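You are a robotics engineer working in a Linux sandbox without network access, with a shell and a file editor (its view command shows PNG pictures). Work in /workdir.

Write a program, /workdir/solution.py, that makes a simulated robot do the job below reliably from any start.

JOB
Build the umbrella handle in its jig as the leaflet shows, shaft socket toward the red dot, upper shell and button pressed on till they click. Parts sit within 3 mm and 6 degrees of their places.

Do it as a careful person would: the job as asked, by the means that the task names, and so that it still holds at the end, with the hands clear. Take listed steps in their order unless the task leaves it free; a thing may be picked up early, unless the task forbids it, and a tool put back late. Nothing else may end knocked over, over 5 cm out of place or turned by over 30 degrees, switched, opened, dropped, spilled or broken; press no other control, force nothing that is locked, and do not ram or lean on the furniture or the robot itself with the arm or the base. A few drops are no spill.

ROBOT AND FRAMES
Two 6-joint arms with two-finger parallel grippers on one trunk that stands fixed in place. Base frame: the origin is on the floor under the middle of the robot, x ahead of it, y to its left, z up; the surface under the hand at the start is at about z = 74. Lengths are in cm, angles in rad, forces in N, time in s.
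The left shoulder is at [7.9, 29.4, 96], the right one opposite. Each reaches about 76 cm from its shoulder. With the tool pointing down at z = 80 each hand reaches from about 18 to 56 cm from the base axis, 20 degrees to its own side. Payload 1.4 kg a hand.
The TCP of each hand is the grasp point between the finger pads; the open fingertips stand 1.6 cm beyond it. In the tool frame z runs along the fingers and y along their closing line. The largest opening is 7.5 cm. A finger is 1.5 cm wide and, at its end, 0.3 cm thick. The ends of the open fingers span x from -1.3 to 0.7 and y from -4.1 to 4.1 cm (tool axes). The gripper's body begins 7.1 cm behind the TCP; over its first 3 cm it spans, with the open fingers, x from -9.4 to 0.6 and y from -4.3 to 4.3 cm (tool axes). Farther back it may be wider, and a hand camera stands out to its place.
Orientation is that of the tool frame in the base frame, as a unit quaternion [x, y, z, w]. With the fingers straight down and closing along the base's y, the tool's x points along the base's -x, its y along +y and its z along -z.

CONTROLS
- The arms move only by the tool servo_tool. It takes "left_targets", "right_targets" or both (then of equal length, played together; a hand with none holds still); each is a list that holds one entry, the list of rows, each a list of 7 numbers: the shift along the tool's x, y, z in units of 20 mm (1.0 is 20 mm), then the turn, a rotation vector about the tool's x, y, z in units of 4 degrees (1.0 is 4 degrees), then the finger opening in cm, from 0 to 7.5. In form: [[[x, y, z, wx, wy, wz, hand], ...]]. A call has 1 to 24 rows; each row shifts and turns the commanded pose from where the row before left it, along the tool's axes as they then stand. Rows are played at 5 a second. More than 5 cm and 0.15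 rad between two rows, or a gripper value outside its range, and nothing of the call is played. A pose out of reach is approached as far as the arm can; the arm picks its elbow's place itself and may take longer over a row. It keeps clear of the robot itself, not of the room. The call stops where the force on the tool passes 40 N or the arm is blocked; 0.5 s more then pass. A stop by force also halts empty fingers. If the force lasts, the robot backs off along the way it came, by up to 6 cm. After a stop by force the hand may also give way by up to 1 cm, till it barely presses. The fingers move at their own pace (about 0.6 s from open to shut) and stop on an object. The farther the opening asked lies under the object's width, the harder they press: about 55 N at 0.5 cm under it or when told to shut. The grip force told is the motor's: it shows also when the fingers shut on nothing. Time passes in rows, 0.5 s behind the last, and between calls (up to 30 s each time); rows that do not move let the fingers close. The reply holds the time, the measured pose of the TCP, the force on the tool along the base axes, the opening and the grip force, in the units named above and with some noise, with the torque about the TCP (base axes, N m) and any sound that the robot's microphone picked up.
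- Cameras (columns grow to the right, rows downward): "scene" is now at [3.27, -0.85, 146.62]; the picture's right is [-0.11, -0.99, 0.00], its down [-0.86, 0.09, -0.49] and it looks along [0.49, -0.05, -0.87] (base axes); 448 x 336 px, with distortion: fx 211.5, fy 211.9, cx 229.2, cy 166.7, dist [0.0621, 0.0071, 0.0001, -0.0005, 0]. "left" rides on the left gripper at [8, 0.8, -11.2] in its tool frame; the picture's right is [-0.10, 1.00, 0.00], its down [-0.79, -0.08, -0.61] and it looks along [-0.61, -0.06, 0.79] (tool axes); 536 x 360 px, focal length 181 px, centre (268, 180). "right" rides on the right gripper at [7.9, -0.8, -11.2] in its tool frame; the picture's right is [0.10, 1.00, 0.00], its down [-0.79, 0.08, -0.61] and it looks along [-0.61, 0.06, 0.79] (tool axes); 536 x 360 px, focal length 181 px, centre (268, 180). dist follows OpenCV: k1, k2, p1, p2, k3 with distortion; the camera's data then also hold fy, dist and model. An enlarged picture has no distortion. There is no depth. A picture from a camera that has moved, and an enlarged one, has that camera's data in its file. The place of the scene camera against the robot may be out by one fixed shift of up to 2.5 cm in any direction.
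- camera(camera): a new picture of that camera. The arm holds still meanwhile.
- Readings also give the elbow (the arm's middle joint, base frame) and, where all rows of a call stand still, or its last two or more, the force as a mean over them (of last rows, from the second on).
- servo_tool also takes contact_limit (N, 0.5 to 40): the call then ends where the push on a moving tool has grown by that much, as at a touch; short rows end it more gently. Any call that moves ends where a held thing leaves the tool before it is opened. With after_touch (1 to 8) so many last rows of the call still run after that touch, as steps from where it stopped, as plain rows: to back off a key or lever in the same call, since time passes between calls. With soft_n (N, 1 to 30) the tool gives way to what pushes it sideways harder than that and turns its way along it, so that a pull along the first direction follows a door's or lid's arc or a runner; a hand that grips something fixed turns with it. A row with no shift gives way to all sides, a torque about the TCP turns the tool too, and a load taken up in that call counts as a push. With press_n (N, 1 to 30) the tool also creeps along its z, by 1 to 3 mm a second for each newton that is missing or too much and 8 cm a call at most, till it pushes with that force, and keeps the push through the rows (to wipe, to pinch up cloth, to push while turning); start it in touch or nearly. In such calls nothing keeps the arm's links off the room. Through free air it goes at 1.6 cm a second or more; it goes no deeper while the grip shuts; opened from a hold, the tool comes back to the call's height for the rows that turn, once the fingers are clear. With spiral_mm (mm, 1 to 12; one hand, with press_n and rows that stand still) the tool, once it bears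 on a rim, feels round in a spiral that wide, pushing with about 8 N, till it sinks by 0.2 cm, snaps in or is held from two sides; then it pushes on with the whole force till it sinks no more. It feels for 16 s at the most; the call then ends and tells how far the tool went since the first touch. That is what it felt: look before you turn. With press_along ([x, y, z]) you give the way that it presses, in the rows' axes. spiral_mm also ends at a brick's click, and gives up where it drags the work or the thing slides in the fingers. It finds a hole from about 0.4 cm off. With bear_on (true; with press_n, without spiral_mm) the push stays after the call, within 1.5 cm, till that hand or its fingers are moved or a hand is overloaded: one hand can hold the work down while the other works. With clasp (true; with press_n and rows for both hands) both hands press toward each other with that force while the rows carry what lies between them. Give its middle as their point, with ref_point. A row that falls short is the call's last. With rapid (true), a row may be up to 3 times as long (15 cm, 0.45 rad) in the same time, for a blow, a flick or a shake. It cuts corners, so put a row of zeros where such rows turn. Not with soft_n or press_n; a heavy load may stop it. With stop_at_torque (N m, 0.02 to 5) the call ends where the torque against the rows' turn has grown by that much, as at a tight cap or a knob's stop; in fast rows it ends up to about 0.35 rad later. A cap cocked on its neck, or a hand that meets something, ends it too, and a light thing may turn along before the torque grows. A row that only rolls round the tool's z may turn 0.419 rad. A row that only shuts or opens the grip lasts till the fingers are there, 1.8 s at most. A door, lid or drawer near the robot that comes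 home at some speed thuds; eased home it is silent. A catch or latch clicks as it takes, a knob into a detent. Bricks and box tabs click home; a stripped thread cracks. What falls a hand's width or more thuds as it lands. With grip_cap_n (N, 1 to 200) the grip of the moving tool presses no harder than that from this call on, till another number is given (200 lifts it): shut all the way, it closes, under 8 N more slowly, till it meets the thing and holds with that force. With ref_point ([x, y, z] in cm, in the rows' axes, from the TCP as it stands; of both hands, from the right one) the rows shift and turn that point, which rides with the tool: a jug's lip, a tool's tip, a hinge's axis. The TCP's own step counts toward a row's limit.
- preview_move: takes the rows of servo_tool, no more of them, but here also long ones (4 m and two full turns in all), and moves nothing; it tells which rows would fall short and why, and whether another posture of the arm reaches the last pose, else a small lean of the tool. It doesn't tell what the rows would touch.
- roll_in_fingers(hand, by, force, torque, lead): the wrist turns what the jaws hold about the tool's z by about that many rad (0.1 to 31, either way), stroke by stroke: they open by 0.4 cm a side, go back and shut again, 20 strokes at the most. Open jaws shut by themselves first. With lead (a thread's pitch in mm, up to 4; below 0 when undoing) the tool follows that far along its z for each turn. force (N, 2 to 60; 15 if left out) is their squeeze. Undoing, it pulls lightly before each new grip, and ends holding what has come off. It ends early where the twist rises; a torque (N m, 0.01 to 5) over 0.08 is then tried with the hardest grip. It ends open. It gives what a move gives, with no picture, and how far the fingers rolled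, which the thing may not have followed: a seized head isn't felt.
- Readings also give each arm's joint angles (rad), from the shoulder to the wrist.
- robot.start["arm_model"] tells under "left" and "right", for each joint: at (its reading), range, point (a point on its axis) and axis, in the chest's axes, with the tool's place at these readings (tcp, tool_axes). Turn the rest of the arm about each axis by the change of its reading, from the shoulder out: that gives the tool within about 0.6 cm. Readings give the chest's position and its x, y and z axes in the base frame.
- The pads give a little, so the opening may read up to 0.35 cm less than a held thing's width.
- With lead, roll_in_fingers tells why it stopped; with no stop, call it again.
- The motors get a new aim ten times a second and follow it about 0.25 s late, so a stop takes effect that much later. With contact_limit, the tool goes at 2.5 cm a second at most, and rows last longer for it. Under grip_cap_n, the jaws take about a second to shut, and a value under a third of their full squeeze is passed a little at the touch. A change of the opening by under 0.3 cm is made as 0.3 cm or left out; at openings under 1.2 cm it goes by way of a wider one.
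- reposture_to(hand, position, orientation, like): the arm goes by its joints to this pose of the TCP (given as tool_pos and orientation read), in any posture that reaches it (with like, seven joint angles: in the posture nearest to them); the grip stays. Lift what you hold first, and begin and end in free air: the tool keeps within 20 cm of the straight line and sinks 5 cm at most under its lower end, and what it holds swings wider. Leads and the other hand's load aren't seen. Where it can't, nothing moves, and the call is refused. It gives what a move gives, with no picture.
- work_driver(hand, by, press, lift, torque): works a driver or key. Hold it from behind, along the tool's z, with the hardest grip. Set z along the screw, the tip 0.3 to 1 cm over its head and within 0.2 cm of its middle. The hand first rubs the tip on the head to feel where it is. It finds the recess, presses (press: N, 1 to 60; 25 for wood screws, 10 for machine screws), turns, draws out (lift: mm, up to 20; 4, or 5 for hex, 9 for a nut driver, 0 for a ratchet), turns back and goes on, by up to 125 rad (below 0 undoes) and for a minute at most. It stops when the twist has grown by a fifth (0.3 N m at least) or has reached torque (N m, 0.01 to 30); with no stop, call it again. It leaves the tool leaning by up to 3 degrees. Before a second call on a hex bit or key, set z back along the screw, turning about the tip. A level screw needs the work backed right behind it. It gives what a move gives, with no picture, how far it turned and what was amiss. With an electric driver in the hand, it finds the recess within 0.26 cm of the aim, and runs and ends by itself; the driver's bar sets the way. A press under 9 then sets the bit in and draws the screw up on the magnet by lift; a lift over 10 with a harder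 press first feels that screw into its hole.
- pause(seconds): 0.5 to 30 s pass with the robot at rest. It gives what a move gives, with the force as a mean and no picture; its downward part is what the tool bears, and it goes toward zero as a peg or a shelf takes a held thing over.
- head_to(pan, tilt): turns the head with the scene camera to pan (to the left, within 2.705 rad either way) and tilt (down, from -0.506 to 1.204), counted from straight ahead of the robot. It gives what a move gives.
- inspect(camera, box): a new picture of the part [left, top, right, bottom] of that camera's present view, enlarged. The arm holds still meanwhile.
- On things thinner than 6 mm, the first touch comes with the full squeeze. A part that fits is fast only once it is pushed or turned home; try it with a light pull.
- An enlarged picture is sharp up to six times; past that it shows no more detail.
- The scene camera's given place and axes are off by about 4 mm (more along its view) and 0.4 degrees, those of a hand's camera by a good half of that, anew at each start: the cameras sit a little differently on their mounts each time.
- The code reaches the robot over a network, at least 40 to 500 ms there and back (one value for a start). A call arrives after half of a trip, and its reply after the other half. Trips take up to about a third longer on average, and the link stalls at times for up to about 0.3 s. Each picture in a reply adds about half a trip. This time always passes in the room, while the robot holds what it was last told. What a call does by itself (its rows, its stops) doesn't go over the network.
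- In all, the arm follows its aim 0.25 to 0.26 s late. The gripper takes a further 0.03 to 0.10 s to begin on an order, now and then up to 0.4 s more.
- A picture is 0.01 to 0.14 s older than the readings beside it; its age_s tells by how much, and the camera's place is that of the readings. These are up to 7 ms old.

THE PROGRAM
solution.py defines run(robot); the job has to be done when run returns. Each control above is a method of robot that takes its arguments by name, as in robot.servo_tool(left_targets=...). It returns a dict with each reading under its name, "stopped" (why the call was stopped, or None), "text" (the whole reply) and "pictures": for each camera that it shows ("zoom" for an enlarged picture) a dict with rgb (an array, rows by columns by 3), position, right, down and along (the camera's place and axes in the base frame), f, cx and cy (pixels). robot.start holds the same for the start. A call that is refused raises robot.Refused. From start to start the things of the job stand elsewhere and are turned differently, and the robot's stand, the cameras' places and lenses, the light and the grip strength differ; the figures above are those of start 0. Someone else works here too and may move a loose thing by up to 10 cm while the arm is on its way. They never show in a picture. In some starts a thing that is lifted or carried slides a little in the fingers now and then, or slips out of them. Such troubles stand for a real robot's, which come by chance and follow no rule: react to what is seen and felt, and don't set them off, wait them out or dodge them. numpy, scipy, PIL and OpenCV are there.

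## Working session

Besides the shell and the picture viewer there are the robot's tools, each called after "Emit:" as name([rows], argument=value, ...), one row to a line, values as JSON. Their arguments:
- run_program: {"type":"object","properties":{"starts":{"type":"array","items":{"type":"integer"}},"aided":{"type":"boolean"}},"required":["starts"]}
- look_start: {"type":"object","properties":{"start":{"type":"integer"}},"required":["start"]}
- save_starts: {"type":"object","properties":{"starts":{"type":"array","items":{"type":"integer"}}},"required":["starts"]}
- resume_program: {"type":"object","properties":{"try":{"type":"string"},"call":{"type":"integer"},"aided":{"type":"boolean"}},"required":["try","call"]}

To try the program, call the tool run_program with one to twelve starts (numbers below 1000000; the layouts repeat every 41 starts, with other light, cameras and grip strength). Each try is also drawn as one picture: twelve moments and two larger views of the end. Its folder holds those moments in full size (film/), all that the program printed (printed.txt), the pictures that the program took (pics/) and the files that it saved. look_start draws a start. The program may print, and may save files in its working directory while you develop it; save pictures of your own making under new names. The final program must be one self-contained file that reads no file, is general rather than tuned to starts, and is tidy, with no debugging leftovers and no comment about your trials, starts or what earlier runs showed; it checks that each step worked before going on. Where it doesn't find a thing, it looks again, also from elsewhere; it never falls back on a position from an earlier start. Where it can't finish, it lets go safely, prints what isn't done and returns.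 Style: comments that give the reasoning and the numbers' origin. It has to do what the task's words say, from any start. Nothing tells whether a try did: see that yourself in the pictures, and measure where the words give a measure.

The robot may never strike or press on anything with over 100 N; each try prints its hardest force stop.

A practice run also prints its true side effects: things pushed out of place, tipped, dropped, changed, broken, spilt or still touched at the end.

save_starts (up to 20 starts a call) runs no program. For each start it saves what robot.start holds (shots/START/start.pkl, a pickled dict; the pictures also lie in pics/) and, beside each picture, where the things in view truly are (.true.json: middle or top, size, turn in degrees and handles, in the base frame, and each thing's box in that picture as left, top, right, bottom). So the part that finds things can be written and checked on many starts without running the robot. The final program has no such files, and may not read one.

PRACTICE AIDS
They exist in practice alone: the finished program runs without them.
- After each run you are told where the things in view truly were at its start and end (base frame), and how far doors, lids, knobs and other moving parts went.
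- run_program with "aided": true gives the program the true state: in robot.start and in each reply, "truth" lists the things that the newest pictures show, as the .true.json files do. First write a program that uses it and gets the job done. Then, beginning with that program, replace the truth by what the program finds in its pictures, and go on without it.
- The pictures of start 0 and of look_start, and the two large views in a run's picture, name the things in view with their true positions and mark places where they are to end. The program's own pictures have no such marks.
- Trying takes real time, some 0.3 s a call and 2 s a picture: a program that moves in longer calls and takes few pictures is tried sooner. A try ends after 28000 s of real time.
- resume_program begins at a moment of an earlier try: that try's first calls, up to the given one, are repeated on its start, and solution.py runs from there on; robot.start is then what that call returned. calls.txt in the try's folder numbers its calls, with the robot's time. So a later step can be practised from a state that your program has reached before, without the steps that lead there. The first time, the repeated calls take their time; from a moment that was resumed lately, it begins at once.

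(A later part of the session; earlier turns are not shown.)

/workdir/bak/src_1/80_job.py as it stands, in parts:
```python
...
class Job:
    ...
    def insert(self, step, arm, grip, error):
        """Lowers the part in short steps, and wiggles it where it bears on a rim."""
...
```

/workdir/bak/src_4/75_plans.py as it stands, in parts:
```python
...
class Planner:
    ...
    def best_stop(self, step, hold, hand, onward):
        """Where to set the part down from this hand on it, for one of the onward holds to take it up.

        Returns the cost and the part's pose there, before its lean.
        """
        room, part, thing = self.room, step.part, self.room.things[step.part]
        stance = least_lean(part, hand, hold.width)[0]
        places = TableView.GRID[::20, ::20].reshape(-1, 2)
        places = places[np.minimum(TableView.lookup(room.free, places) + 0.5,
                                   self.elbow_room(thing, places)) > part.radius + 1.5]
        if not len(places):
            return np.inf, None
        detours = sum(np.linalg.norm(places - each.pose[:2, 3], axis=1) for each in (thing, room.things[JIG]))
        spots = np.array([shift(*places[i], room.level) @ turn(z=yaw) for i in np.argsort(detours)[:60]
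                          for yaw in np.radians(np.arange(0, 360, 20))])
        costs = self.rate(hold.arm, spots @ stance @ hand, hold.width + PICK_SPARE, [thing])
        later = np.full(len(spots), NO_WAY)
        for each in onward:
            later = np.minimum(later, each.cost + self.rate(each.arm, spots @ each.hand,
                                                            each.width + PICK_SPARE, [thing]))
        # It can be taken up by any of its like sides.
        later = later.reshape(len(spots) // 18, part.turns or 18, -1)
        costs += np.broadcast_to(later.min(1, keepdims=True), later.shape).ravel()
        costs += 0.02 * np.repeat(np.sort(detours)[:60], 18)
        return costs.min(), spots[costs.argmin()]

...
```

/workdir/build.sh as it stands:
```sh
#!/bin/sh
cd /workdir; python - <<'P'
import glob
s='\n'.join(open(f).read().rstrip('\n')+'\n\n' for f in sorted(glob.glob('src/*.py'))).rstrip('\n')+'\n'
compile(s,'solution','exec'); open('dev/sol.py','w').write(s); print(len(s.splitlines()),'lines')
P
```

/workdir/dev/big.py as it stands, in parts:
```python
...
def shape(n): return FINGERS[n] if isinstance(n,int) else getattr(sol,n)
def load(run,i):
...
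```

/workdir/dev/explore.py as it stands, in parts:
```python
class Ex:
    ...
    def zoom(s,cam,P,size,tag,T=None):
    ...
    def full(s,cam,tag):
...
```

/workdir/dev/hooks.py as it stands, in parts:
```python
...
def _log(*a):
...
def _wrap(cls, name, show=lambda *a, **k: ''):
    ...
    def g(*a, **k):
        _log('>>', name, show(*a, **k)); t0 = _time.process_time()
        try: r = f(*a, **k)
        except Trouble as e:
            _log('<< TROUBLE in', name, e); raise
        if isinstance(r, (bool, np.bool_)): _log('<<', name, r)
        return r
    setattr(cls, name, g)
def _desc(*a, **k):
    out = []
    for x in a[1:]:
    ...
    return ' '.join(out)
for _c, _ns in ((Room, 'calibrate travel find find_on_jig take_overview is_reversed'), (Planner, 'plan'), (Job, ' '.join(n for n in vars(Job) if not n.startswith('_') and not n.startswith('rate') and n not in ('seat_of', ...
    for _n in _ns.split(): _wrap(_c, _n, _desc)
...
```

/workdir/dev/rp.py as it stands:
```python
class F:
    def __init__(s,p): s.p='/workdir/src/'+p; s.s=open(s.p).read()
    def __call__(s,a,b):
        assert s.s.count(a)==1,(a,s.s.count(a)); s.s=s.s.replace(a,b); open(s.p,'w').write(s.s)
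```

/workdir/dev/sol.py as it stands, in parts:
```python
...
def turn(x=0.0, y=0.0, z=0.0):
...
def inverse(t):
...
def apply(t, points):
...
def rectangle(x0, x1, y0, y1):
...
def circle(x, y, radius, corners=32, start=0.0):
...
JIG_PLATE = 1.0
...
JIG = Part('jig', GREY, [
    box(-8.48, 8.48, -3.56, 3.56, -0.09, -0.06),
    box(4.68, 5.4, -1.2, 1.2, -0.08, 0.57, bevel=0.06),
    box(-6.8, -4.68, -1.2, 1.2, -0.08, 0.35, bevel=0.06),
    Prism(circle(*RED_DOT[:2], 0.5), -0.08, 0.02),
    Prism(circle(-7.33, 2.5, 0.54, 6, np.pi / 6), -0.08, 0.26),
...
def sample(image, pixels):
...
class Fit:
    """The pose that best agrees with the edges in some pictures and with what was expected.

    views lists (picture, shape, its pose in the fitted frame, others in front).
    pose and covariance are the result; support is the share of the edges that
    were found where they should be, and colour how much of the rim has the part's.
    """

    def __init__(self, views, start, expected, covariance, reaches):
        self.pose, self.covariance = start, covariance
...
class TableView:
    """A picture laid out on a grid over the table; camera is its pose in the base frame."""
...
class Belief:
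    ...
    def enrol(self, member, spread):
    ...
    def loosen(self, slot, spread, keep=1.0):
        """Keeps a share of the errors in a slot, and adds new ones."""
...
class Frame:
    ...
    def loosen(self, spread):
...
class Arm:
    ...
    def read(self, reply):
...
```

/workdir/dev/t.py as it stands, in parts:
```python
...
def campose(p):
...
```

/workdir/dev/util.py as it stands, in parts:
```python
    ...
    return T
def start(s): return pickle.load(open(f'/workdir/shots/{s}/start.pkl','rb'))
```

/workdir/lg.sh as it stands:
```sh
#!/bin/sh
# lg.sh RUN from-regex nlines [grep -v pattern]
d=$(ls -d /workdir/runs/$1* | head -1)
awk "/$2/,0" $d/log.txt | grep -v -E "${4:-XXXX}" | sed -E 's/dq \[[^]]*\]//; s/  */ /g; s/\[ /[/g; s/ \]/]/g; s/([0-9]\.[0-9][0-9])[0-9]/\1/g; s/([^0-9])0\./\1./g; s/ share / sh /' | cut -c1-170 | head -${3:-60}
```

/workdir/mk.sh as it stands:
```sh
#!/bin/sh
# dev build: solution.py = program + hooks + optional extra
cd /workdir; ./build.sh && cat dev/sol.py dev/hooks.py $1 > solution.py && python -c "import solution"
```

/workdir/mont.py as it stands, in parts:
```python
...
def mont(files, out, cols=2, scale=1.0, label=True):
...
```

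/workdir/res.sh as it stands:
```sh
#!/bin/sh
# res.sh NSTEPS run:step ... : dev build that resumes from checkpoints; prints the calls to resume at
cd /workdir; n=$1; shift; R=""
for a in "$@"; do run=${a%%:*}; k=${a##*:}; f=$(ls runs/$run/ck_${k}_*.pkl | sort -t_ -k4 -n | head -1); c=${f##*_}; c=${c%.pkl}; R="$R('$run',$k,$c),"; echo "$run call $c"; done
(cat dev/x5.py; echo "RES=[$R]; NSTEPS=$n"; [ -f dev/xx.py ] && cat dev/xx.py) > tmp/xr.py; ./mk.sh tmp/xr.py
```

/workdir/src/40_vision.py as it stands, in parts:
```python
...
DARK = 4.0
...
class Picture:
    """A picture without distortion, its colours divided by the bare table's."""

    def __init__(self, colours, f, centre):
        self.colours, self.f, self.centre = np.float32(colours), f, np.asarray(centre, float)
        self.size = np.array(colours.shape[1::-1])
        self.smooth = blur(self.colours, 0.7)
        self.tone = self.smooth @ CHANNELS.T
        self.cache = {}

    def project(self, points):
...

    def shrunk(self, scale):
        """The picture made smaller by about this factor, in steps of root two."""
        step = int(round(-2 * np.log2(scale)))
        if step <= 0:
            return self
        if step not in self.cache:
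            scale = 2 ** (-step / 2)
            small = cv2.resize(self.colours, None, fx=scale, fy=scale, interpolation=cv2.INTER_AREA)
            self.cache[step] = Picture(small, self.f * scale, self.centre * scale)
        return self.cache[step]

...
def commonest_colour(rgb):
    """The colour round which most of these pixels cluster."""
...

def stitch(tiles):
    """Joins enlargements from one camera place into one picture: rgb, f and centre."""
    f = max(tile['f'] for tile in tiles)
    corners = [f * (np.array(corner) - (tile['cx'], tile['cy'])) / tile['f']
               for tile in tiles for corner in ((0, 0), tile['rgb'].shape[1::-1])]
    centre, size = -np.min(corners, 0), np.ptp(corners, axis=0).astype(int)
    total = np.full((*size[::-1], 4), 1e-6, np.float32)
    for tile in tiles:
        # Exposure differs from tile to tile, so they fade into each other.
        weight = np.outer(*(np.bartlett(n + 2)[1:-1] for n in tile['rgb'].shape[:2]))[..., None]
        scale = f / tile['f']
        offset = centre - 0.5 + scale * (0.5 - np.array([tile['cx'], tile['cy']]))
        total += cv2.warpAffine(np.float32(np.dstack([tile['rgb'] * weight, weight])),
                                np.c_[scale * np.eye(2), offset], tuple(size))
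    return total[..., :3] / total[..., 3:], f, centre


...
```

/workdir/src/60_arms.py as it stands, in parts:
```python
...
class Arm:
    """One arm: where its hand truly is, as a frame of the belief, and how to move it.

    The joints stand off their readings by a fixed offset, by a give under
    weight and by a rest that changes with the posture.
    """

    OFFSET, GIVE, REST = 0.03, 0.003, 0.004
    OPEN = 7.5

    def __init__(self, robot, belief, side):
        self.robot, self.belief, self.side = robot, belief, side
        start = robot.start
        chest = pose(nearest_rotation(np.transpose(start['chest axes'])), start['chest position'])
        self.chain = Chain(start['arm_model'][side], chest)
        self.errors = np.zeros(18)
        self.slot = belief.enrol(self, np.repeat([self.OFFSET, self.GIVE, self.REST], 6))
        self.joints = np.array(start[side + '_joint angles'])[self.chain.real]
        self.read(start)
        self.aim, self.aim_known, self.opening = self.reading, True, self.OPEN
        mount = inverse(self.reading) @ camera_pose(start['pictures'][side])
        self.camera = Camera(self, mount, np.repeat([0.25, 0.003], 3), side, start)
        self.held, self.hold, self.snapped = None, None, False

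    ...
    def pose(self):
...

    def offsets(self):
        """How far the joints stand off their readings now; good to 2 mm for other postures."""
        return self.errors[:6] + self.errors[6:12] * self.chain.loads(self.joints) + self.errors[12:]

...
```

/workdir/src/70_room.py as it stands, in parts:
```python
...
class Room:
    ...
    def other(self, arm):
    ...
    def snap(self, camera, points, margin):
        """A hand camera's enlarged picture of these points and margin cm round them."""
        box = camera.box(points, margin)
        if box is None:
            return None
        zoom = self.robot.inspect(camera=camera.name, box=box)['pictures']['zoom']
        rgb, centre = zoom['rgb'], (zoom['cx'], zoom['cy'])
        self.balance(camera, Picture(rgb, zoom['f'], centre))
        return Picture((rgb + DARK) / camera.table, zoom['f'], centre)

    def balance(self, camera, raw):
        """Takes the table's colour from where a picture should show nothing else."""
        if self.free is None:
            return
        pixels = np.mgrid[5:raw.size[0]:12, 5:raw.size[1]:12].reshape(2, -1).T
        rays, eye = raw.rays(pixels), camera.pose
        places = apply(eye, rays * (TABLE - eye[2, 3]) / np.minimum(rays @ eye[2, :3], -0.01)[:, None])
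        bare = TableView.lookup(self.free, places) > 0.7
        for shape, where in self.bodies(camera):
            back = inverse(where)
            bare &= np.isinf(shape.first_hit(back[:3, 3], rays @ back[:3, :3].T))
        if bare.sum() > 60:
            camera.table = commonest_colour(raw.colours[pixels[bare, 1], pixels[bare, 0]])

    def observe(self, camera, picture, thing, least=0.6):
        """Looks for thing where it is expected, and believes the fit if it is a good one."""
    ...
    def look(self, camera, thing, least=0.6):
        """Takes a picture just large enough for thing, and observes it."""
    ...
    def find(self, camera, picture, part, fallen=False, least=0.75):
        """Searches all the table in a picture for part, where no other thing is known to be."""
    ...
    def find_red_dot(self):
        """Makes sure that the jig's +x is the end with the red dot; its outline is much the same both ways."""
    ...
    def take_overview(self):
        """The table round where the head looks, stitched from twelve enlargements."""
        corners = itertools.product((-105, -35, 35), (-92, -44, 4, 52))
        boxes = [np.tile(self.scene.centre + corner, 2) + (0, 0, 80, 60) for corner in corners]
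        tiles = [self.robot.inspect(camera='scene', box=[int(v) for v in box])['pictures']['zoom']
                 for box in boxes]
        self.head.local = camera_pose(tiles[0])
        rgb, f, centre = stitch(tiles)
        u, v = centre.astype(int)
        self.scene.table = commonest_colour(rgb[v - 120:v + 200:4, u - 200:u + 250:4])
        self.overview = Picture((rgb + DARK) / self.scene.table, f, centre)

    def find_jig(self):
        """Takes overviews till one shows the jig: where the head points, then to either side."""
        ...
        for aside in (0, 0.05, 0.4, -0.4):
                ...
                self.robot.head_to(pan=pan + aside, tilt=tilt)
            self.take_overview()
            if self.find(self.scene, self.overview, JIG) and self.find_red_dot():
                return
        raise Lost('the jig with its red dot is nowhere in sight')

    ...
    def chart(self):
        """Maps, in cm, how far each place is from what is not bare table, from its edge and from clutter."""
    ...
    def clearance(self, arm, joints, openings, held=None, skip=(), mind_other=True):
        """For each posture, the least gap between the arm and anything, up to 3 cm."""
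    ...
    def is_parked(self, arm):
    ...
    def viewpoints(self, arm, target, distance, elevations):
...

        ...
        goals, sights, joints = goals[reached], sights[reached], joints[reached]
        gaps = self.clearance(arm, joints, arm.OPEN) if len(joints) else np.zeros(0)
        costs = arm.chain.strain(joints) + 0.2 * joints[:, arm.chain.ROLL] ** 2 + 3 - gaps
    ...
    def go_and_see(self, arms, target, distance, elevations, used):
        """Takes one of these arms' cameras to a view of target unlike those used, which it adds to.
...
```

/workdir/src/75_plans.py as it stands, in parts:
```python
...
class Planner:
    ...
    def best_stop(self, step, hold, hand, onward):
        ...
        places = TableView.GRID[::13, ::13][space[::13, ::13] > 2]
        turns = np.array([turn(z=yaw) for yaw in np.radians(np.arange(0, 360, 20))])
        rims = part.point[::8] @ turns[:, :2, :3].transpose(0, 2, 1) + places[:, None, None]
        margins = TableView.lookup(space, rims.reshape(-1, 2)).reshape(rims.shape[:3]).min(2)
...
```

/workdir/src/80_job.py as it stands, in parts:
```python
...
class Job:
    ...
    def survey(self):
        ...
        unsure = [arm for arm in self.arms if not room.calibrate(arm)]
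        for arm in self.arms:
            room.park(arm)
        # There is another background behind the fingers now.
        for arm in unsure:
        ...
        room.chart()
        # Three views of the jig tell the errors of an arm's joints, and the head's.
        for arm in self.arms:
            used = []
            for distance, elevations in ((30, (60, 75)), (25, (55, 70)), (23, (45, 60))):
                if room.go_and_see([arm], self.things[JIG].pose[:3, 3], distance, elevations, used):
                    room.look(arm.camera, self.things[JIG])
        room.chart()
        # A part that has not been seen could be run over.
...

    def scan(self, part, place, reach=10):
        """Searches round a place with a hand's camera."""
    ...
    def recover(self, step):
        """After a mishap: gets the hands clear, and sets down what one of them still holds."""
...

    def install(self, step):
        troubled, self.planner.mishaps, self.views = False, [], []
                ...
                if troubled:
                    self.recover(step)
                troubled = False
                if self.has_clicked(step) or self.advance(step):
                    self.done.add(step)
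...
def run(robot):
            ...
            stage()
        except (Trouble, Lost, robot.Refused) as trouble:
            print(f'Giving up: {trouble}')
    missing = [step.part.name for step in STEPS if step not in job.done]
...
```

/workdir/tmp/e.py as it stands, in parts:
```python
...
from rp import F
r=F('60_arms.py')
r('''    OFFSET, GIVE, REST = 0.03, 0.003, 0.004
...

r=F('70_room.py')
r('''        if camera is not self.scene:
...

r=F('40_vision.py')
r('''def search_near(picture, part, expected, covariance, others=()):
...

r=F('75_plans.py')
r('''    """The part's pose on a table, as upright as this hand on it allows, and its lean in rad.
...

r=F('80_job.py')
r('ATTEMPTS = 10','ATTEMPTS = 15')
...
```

```bash
cd /workdir; ls shots | tr '\n' ' '; ls shots/1 shots/1/pics; cat dev/t.py | head -40; cat dev/mock.py | head -60
```

```text
0 1 10 11 12 13 14 15 16 17 18 19 2 20 21 22 23 24 25 26 27 28 29 3 30 31 32 33 34 35 36 37 38 39 4 5 6 7 8 9 shots/1:
pics
start.pkl

shots/1/pics:
000_left.json
000_left.png
000_left.true.json
000_right.json
000_right.png
000_right.true.json
000_scene.json
000_scene.png
000_scene.true.json
import sys,glob,pickle,time,os
sys.path.insert(0,'/workdir'); from mont import mont
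from sol import *
np.set_printoptions(precision=3, suppress=True, linewidth=200)
PARTS8=[LOWER,SOCKET,EYE,BLOCK,SPRING,CATCH,UPPER,BUTTON]
def campose(p):
    U,_,V=np.linalg.svd(np.c_[p['right'],p['down'],p['along']]); return pose(U@V,p['position'])
def tpose(t): return shift(*t['centre'][:2],t['foot_top_z'][0])@turn(z=np.radians(t['yaw']))
def tget(truth,part):
    for n,t in truth.items():
        if part.name in n: return t
def bgr(pic,g=180): return np.ascontiguousarray(np.clip(pic.colours*np.array([1.05,1,.82])*g,0,255).astype(np.uint8)[:,:,::-1])
def crop(pic,shape,T,others=(),size=300,txt='',pad=1.25):
    c=pic.project(apply(T,shape.middle)); r=pad*shape.radius*pic.f/T[2,3]; s=size/(2*r)
    A=np.array([[s,0,size/2-s*c[0]],[0,s,size/2-s*c[1]]]); im=cv2.warpAffine(bgr(pic),A,(size,size),flags=cv2.INTER_CUBIC)
    e=Edges(pic,shape,T,others)
    for (u,v),o in zip(e.pixels*s+A[:,2],e.outline): cv2.circle(im,(int(round(u)),int(round(v))),0,(0,255,0) if o else (255,0,255),-1)
    cv2.putText(im,txt,(2,12),0,0.42,(0,255,255),1); return im
def mosaic(D):
    tiles=[l['pic'] for l in D['log'] if l['tag']=='tile']; rgb,f,c=stitch(tiles); i=c.astype(int)
    tab=commonest_colour(rgb[i[1]-120:i[1]+200:4,i[0]-200:i[0]+250:4])
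    return Picture((rgb+DARK)/tab,f,c),campose(tiles[0]),tab
from t import *
import types
class Mock:
    """Offline stand-in: replays a recorded survey, with perfect arms."""
    def __init__(s,D): s.D=D; s.start=D['start']
def offline(f):
    D=pickle.load(open(f,'rb')); job=Job(Mock(D)); room=job.room
    room.overview,room.head.local,_=mosaic(D)
    assert room.find(room.scene,room.overview,JIG); room.find_leaflet()
    ok=[room.find(room.scene,room.overview,p) for p in (LOWER,UPPER,BUTTON,EYE,BLOCK,CATCH,SOCKET,SPRING)]
    room.chart(); return job,D,ok
if __name__=='__main__':
  ims=[]
  for f in sorted(glob.glob('../runs/0[01][90]_*/log.pkl')):
    t0=time.time(); job,D,ok=offline(f); t1=time.time(); room=job.room; out=[]
    for st in STEPS:
        th=job.things[st.part]; c,arm,h,r=job.plan(st); out.append(f'{arm.side[0]}{c:.1f}@{np.degrees(np.arccos(-h.hand[2,2])):.0f}')
        th.restart(job.things[st.base],st.seat,np.zeros(6))
    print(f[17:-8],all(ok),round(job.things[JIG].pose[2,3],2),room.scene.local[:3,3],*out,round(t1-t0),round(time.time()-t1))
    ims.append(np.uint8(np.dstack([np.clip(room.free*40,0,255),np.clip(room.free*40,0,255),255*(room.clutter==0)]))[::-1,::-1])
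  mont(ims,'/workdir/tmp/a.png',4,0.45)
```

```bash
cd /workdir/dev; rm -f ../tmp/a.png; cat > q4.py <<'P'
from t import *
acc=[]; jigs=[]
for s in range(40):
    st=pickle.load(open(f'/workdir/shots/{s}/start.pkl','rb')); p=st['pictures']['scene']
    G=TableView.GRID; pts=np.dstack([G,np.full(G.shape[:2],74.)]); c=apply(inverse(campose(p)),pts).reshape(-1,3)
    K=np.array([[p['f'],0,p['cx']],[0,p.get('fy',p['f']),p['cy']],[0,0,1.]]); ok=(c[:,2]>5)&(np.abs(c[:,0]/c[:,2])<1.1)&(np.abs(c[:,1]/c[:,2])<0.8)
    c[~ok]=(0,0,1)
    px=cv2.projectPoints(c,np.zeros(3),np.zeros(3),K,np.array(p.get('dist',[0]*5),float))[0].reshape(*G.shape[:2],2)
    im=sample(np.float32(p['rgb']),px)*ok.reshape(G.shape[:2])[...,None]
    acc.append(np.uint8(im[::-1,::-1,::-1][100:,200:600]))
    a=acc[-1]=np.ascontiguousarray(acc[-1])
    def P(x,y): return (int((80-y)/0.2)-200,int((90-x)/0.2)-100)
    cv2.rectangle(a,P(50,15),P(35,-15),(0,0,255),2); cv2.putText(a,str(s),(5,25),0,0.9,(0,255,0),2)
mont(acc,'/workdir/tmp/a.png',8,0.5)
P
python q4.py
```

```text
(no output)
```

View /workdir/tmp/a.png

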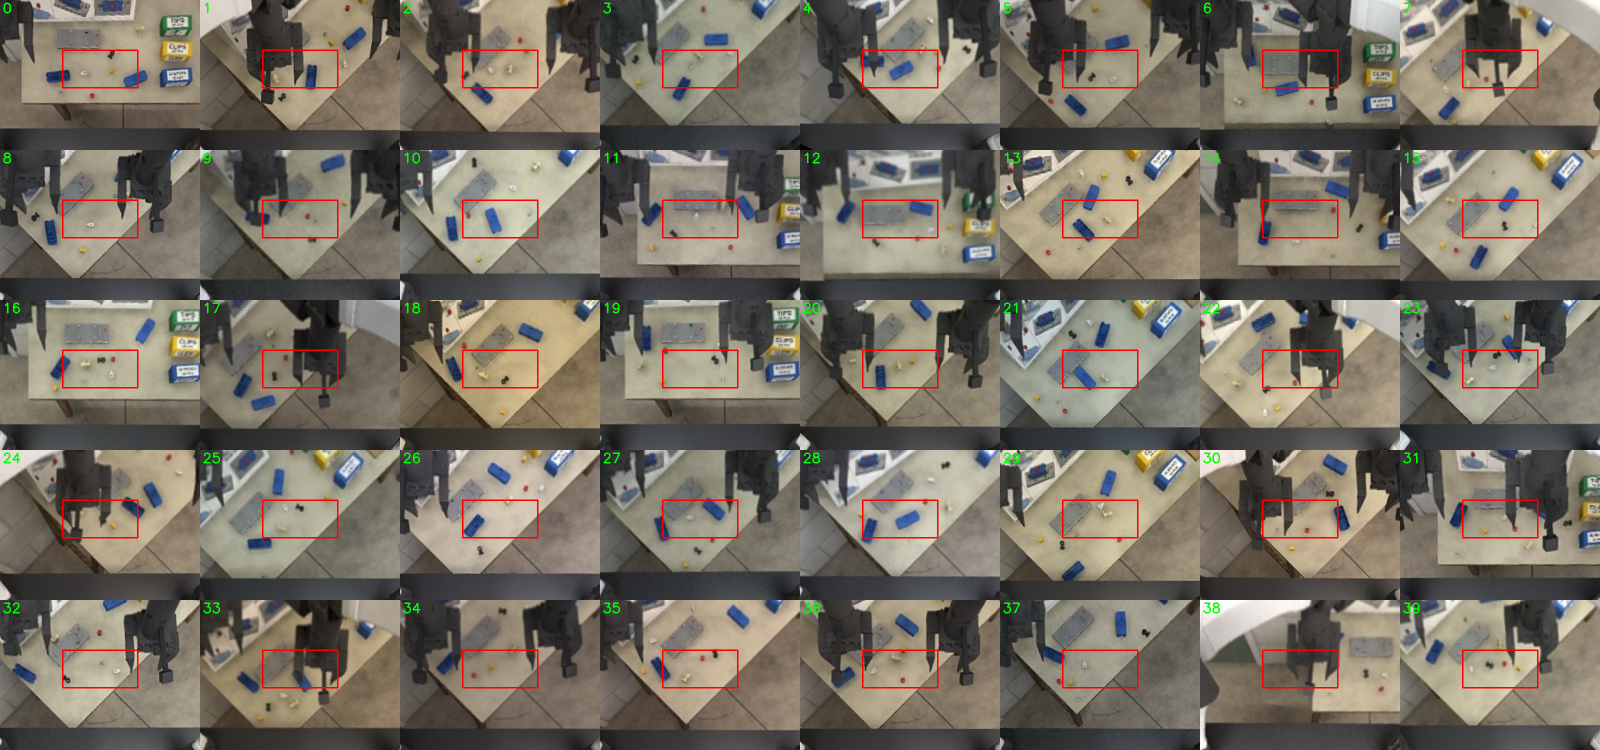

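```bash
cd /workdir; python - <<'P'
import sys; sys.path.insert(0,'dev')
from rp import F
r=F('40_vision.py')
r('''def stitch(tiles):''','''def main_colours(rgb, count):
    """The commonest colours of these pixels, one after the other."""
    rgb = np.reshape(rgb, (-1, 3))
    for _ in range(count):
        if len(rgb):
            colour = commonest_colour(rgb)
            yield colour
            rgb = rgb[np.ptp(np.log((rgb + DARK) / colour), axis=1) > 0.08]


def stitch(tiles):''')
r('''    def shrunk(self, scale):''','''    def divided_by(self, colour):
        return Picture((self.colours + DARK) / colour, self.f, self.centre)

    def shrunk(self, scale):''')
r('''    """A picture without distortion, its colours divided by the bare table's."""''','''    """A picture without distortion; to be searched, its colours are divided by the bare table's."""''')

r=F('70_room.py')
r('''        rgb, centre = zoom['rgb'], (zoom['cx'], zoom['cy'])
        self.balance(camera, Picture(rgb, zoom['f'], centre))
        return Picture((rgb + DARK) / camera.table, zoom['f'], centre)

    def balance(self, camera, raw):
        """Takes the table's colour from where a picture should show nothing else."""
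        if self.free is None:
            return
''','''        return self.balanced(camera, Picture(zoom['rgb'], zoom['f'], (zoom['cx'], zoom['cy'])))

    def balanced(self, camera, raw):
        """A picture divided by the table's colour, which is taken from where it should show nothing else."""
        if self.free is None:
            return raw.divided_by(camera.table)
''')
r('''            camera.table = commonest_colour(raw.colours[pixels[bare, 1], pixels[bare, 0]])
''','''            camera.table = commonest_colour(raw.colours[pixels[bare, 1], pixels[bare, 0]])
        return raw.divided_by(camera.table)
''')
r('''        """The table round where the head looks, stitched from twelve enlargements."""''','''        """Stitches the table round where the head looks from twelve enlargements; returns it undivided."""''')
r('''        rgb, f, centre = stitch(tiles)
        u, v = centre.astype(int)
        self.scene.table = commonest_colour(rgb[v - 120:v + 200:4, u - 200:u + 250:4])
        self.overview = Picture((rgb + DARK) / self.scene.table, f, centre)
''','''        raw = Picture(*stitch(tiles))
        self.overview = self.balanced(self.scene, raw)
        return raw
''')
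r('''            self.take_overview()
            if self.find(self.scene, self.overview, JIG) and self.find_red_dot():
                return
''','''            raw = self.take_overview()
            u, v = raw.centre.astype(int)
            # Wall, leaflet or floor may fill more of the view than the table; round the jig there is no doubt.
            for colour in main_colours(raw.colours[v - 120:v + 200:4, u - 200:u + 250:4], 3):
                if self.find(self.scene, raw.divided_by(colour), JIG):
                    ring = np.c_[circle(0, 0, 1, 300) * (13, 6.5), np.full(300, -JIG_PLATE)]
                    pixels = raw.project(apply(inverse(self.scene.pose) @ self.things[JIG].pose, ring))
                    self.scene.table = commonest_colour(sample(raw.colours, pixels))
                    self.overview = raw.divided_by(self.scene.table)
                    if self.find(self.scene, self.overview, JIG) and self.find_red_dot():
                        return
''')
r('''        gaps = self.clearance(arm, joints, arm.OPEN) if len(joints) else np.zeros(0)''','''        gaps = self.clearance(arm, joints, arm.OPEN, mind_other=False) if len(joints) else np.zeros(0)''')

r=F('60_arms.py')
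r('''        self.errors = np.zeros(18)
        self.slot = belief.enrol(self, np.repeat([self.OFFSET, self.GIVE, self.REST], 6))
''','''        self.errors, self.slot = np.zeros(18), belief.enrol(self, self.SPREAD)
''')
r('''    OPEN = 7.5
''','''    SPREAD = np.repeat([OFFSET, GIVE, REST], 6)
    OPEN = 7.5
''')
r('''    def offsets(self):''','''    def forget(self):
        self.errors[:] = 0
        self.belief.loosen(self.slot, self.SPREAD, keep=0.0)

    def offsets(self):''')

r=F('75_plans.py')
r('''        turns = np.array([turn(z=yaw) for yaw in np.radians(np.arange(0, 360, 20))])
''','''        if not len(places):
            return np.inf, None
        turns = np.array([turn(z=yaw) for yaw in np.radians(np.arange(0, 360, 20))])
''')

r=F('80_job.py')
r('''        # Three views of the jig tell the errors of an arm's joints, and the head's.
        for arm in self.arms:
            used = []
            for distance, elevations in ((30, (60, 75)), (25, (55, 70)), (23, (45, 60))):
                if room.go_and_see([arm], self.things[JIG].pose[:3, 3], distance, elevations, used):
                    room.look(arm.camera, self.things[JIG])
        room.chart()''','''        for arm in self.arms:
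            self.learn_errors(arm)
        room.chart()''')
r('''    def scan(self, part, place, reach=10):''','''    def sees_jig(self, arm, distance, elevations, used):
        """Whether the arm's camera, taken to a new view of the jig, finds it where it is expected."""
        room, jig = self.room, self.things[JIG]
        return room.go_and_see([arm], jig.pose[:3, 3], distance, elevations, used) and room.look(arm.camera, jig)

    def learn_errors(self, arm):
        """Three views of the jig tell the errors of an arm's joints, and the head's; each has two tries."""
        used = []
        for distance, elevations in ((30, (60, 75)), (25, (55, 70)), (23, (45, 60))):
            if not self.sees_jig(arm, distance, elevations, used):
                self.sees_jig(arm, distance, elevations, used)

    def scan(self, part, place, reach=10):''')
r('''    def install(self, step):''','''    def recheck_arms(self):
        """A mishap may come of a false picture that has spoiled an arm's errors; the jig, being fixed, tells."""
        for arm in [arm for arm in self.arms if not self.room.is_parked(arm)]:
            used = []
            if not any(self.sees_jig(arm, 25, (55, 70), used) for _ in range(2)) and used:
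                arm.forget()
                self.learn_errors(arm)

    def install(self, step):''')
r('''                    self.recover(step)
                troubled = False''','''                    self.recover(step)
                    self.recheck_arms()
                troubled = False''')
r('''        except (Trouble, Lost, robot.Refused) as trouble:
            print(f'Giving up: {trouble}')''','''        except Exception as trouble:
            # Whatever has ended the work, the hands still have to be emptied and cleared.
            print(f'Giving up: {trouble}')''')
P
grep -n 'balance\b\|balance(' src/*.py dev/hooks.py; ./build.sh
```

```text
2427 lines
```

```bash
cd /workdir; python - <<'P'
import sys; sys.path.insert(0,'dev')
from rp import F
r=F('80_job.py')
r('''        """Whether the arm's camera, taken to a new view of the jig, finds it where it is expected."""
        room, jig = self.room, self.things[JIG]
        return room.go_and_see([arm], jig.pose[:3, 3], distance, elevations, used) and room.look(arm.camera, jig)
''','''        """Takes the arm's camera to a new view of the jig; true if it fails to show where it is expected."""
        room, jig = self.room, self.things[JIG]
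        return room.go_and_see([arm], jig.pose[:3, 3], distance, elevations, used) and not room.look(arm.camera, jig)
''')
r('def sees_jig(','def misses_jig(')
r('''            if not self.sees_jig(arm, distance, elevations, used):
                self.sees_jig(arm, distance, elevations, used)
''','''            if self.misses_jig(arm, distance, elevations, used):
                self.misses_jig(arm, distance, elevations, used)
''')
r('''            used = []
            if not any(self.sees_jig(arm, 25, (55, 70), used) for _ in range(2)) and used:
''','''            if all(self.misses_jig(arm, 25, (55, 70), self.views) for _ in range(2)):
''')
s=open('dev/hooks.py').read()
s=s.replace("""            _log('<< TROUBLE in', name, e); raise
""","""            _log('<< TROUBLE in', name, e); raise
        except Lost: raise
        except Exception:
            if name == 'build': _log(_tb.format_exc())
            raise
""").replace("'advance', 'settle')","'advance', 'settle', 'has_clicked')")
open('dev/hooks.py','w').write(s)
P
./res.sh 5 039_start43:3
```

```text
039_start43 call 220
2426 lines
```

Emit:
resume_program(try="039_start43", call=220)

```text
start 43: the program ran to its end; ended at 1507 s after 514 calls; force stops 0; side effects: none; picture: runs/040_start43/film.png
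truly, at the start (base frame, cm): blue lower shell middle [33.1, 6.6, 75.2], turned 48.0 degrees; cream shaft socket middle [42.5, -4.3, 75.0], turned -16.0 degrees; white catch middle [42.3, 3.4, 74.5], turned 40.0 degrees; yellow lock block middle [50.2, -10.7, 74.8], turned -32.0 degrees; black strap eye middle [40.4, 13.1, 74.5], turned 140.0 degrees; blue upper shell middle [58.4, -23.3, 75.0], turned 138.0 degrees; red button middle [54.2, -8.1, 74.6], turned 32.0 degrees; blue parts box middle [66.5, -33.9, 76.0], turned -41.0 degrees; yellow parts box middle [73.5, -26.9, 76.0], turned -48.0 degrees
truly, at the end (base frame, cm): blue lower shell middle [51.2, 3.9, 76.2], turned -45.0 degrees; cream shaft socket middle [53.9, 1.2, 76.4], turned -45.0 degrees; white catch middle [51.3, 3.7, 76.8], turned -46.0 degrees; black strap eye middle [47.7, 7.4, 75.9], turned -45.0 degrees; blue upper shell middle [51.2, 3.9, 77.4], turned -45.0 degrees; red button middle [51.0, 4.1, 78.6], turned 34.0 degrees
truly, parts that move: light switch rocker turns from -7 (shut) to 7 (open) degrees: 7 at the start, 7 to 7 on the way, 7 at the end; small brown carton left bottom flap turns from 90 (shut) to 0 (open) degrees: 0 at the start, 0 to 0 on the way, 0 at the end; small brown carton left wall turns from 90 (shut) to 0 (open) degrees: 2 at the start, 2 to 2 on the way, 2 at the end; small brown carton front bottom flap turns from 90 (shut) to 0 (open) degrees: 0 at the start, 0 to 0 on the way, 0 at the end
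resumed 039_start43 3 220
lock block: the lower shell does not show in its place
lock block: the lock block is not where it was
upper shell: the upper shell lies the other way round
upper shell: the upper shell sits too badly in the fingers
done ['lower shell', 'shaft socket', 'strap eye', 'lock block', 'spring', 'catch', 'upper shell', 'button']
calls 734 clock 1506 real 2224 cpu 99
```

```bash
cd /workdir; ./sm.sh 040 | cut -c1-600; ./lg.sh 040_start43 'recheck_arms' 45 'servo_tool|grip| gl ' | cut -c1-150; grep -n -B12 -A3 'other way round' runs/040_start43/log.txt | grep -v ' gl \|grip' | cut -c1-170 | head -30
```

```text
== 040_start43
220 |3|;245 place the lower shell does not show in its place;248 set_down lock block right;261 lower 0.52;290 pick the lock block is not where it was;296 search lock block
344 |4|
391 |5|
442 |6|;462 pick the upper shell lies the other way round;490 set_down upper shell right;506 lower 0.35;536 place the upper shell sits too badly in the fingers;539 set_down upper shell left;551 lower 0.32;625 snap@14N
631 |7|;692 push_home button;721 lower 1.09;727 snap@10N;
[265 539.7] >> recheck_arms 
[265 539.7] >> misses_jig right
[265 539.7] >> travel right [44.7 6.1 87.8]
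[268 547.6] #118 right jig BAD sup .36 col .26 sh .68 chi 3.2 d 22 off [-.41 -.35 -.25] [-.7 . .9] 
[268 547.6] << misses_jig True
[268 547.6] >> misses_jig right
[268 547.6] >> travel right [46.4 1.1 88.3]
[271 557.2] #119 right jig BAD sup .34 col .43 sh .57 chi 5.5 d 21 off [-.9 -.11 -.02] [-.7 .1 2.6] 
[271 557.2] << misses_jig True
[271 557.2] >> learn_errors right
[271 557.2] >> misses_jig right
[271 557.2] >> travel right [43.4 3.5 92.4]
[274 567.7] #120 right jig ok sup .97 col .87 sh .71 chi 1.2 d 27 off [-.11 -.00 -.65] [-.2 1.3 .1] 
[274 567.7] << misses_jig False
[274 567.7] >> misses_jig right
[274 567.7] >> travel right [46.4 1.1 88.3]
[277 579.4] #121 right jig ok sup .87 col .89 sh .66 chi 1.2 d 22 off [.29 .07 .14] [.2 .3 -.1] 
[277 579.4] << misses_jig False
[277 579.4] >> misses_jig right
[277 579.4] >> travel right [52.4 -5.4 83.1]
[279 586.6] #122 right jig ok sup .93 col .57 sh .75 chi 4.9 d 20 off [-.04 .22 .49] [.1 .7 -.] 
[279 586.6] << misses_jig False
[279 586.6] >> review 
[279 586.6] >> travel right [52.4 -2.1 81.6]
[280 591.5] >> check_seat lower shell right
[281 591.5] #123 right jig ok sup .93 col .86 sh .58 chi 1.4 d 17 off [-.21 .04 -.02] [. .1 .4] 
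[282 591.5] #124 right jig ok sup .93 col .65 sh .37 chi 1.7 d 17 off [.01 .01 -.01] [. . .] 
[282 591.5] watch rel [.01 .01 -.07] [.3 .1 -.2]
[282 591.5] #125 right lower shell ok sup .88 col .85 sh .83 chi .9 d 17 off [.06 .03 .02] [-.7 .4 .2] 
[282 591.5] misfit lower shell .34 [.06 .03 .02] [-.7 .4 .2]
[282 591.5] << check_seat True
[282 591.5] >> plan lock block
[284 605.9] >> travel left [43.9 -1.8 80.4]
[289 623.5] #126 left lock block BAD sup .00 col .10 sh 1.00 chi .0 d 20 off [. -. .] [-. . -.] 
[290 623.5] #127 left lock block BAD sup .00 col .10 sh 1.00 chi .0 d 20 off [-.02 .00 .00] [-. -. .] 
[290 623.5] << TROUBLE in pick the lock block is not where it was
[290 623.5] >> recover lock block
[292 629.3] >> recheck_arms 
[292 629.3] >> misses_jig left
[292 629.3] >> travel left [46.1 8.2 87.3]
[296 644.1] #128 left jig ok sup .81 col .64 sh .80 chi .6 d 22 off [-.06 -.03 -.04] [-.1 .1 -.1] 
[296 644.1] << misses_jig False
[296 644.1] >> search lock block
[296 644.1] >> scan lock block
[296 644.1] >> travel left [42.7 7.9 82.5]
389-[ 454   923.9] #237 left  catch        ok  sup 0.98 col 0.68 share 0.88 chi   1.4 d 16 off [-0.076 -0.008  0.071] [-0.3 -0.7 -0.9] 
390-[ 454   923.9]    misfit catch 0.33 [-0.076 -0.008  0.07 ] [-0.3 -0.7 -0.9]
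391-[ 454   923.9] << check_seat True
392-[ 454   923.9] >> plan upper shell
394-[ 457   952.6] >> travel right [ 57.9 -22.8  80. ]
396-[ 461   965.8] #238 right upper shell  ok  sup 0.82 col 0.73 share 1.00 chi   1.0 d 17 off [0.096 0.31  0.116] [ 0.2 -0.   0.1] 
397-[ 461   965.8] >> is_reversed right upper shell
398-[ 462   965.8]    way upper shell 0.84
399-[ 462   965.8]    way upper shell 0.96
400-[ 462   965.8] << is_reversed True
401:[ 462   965.8] << TROUBLE in pick the upper shell lies the other way round
402-[ 462   965.8] >> recover upper shell
```

```bash
cd /workdir; cp -r src bak/src_9; ./mk.sh; for d in runs/03[0-8]*; do rm -rf $d/pics; done
```

```text
2426 lines
```

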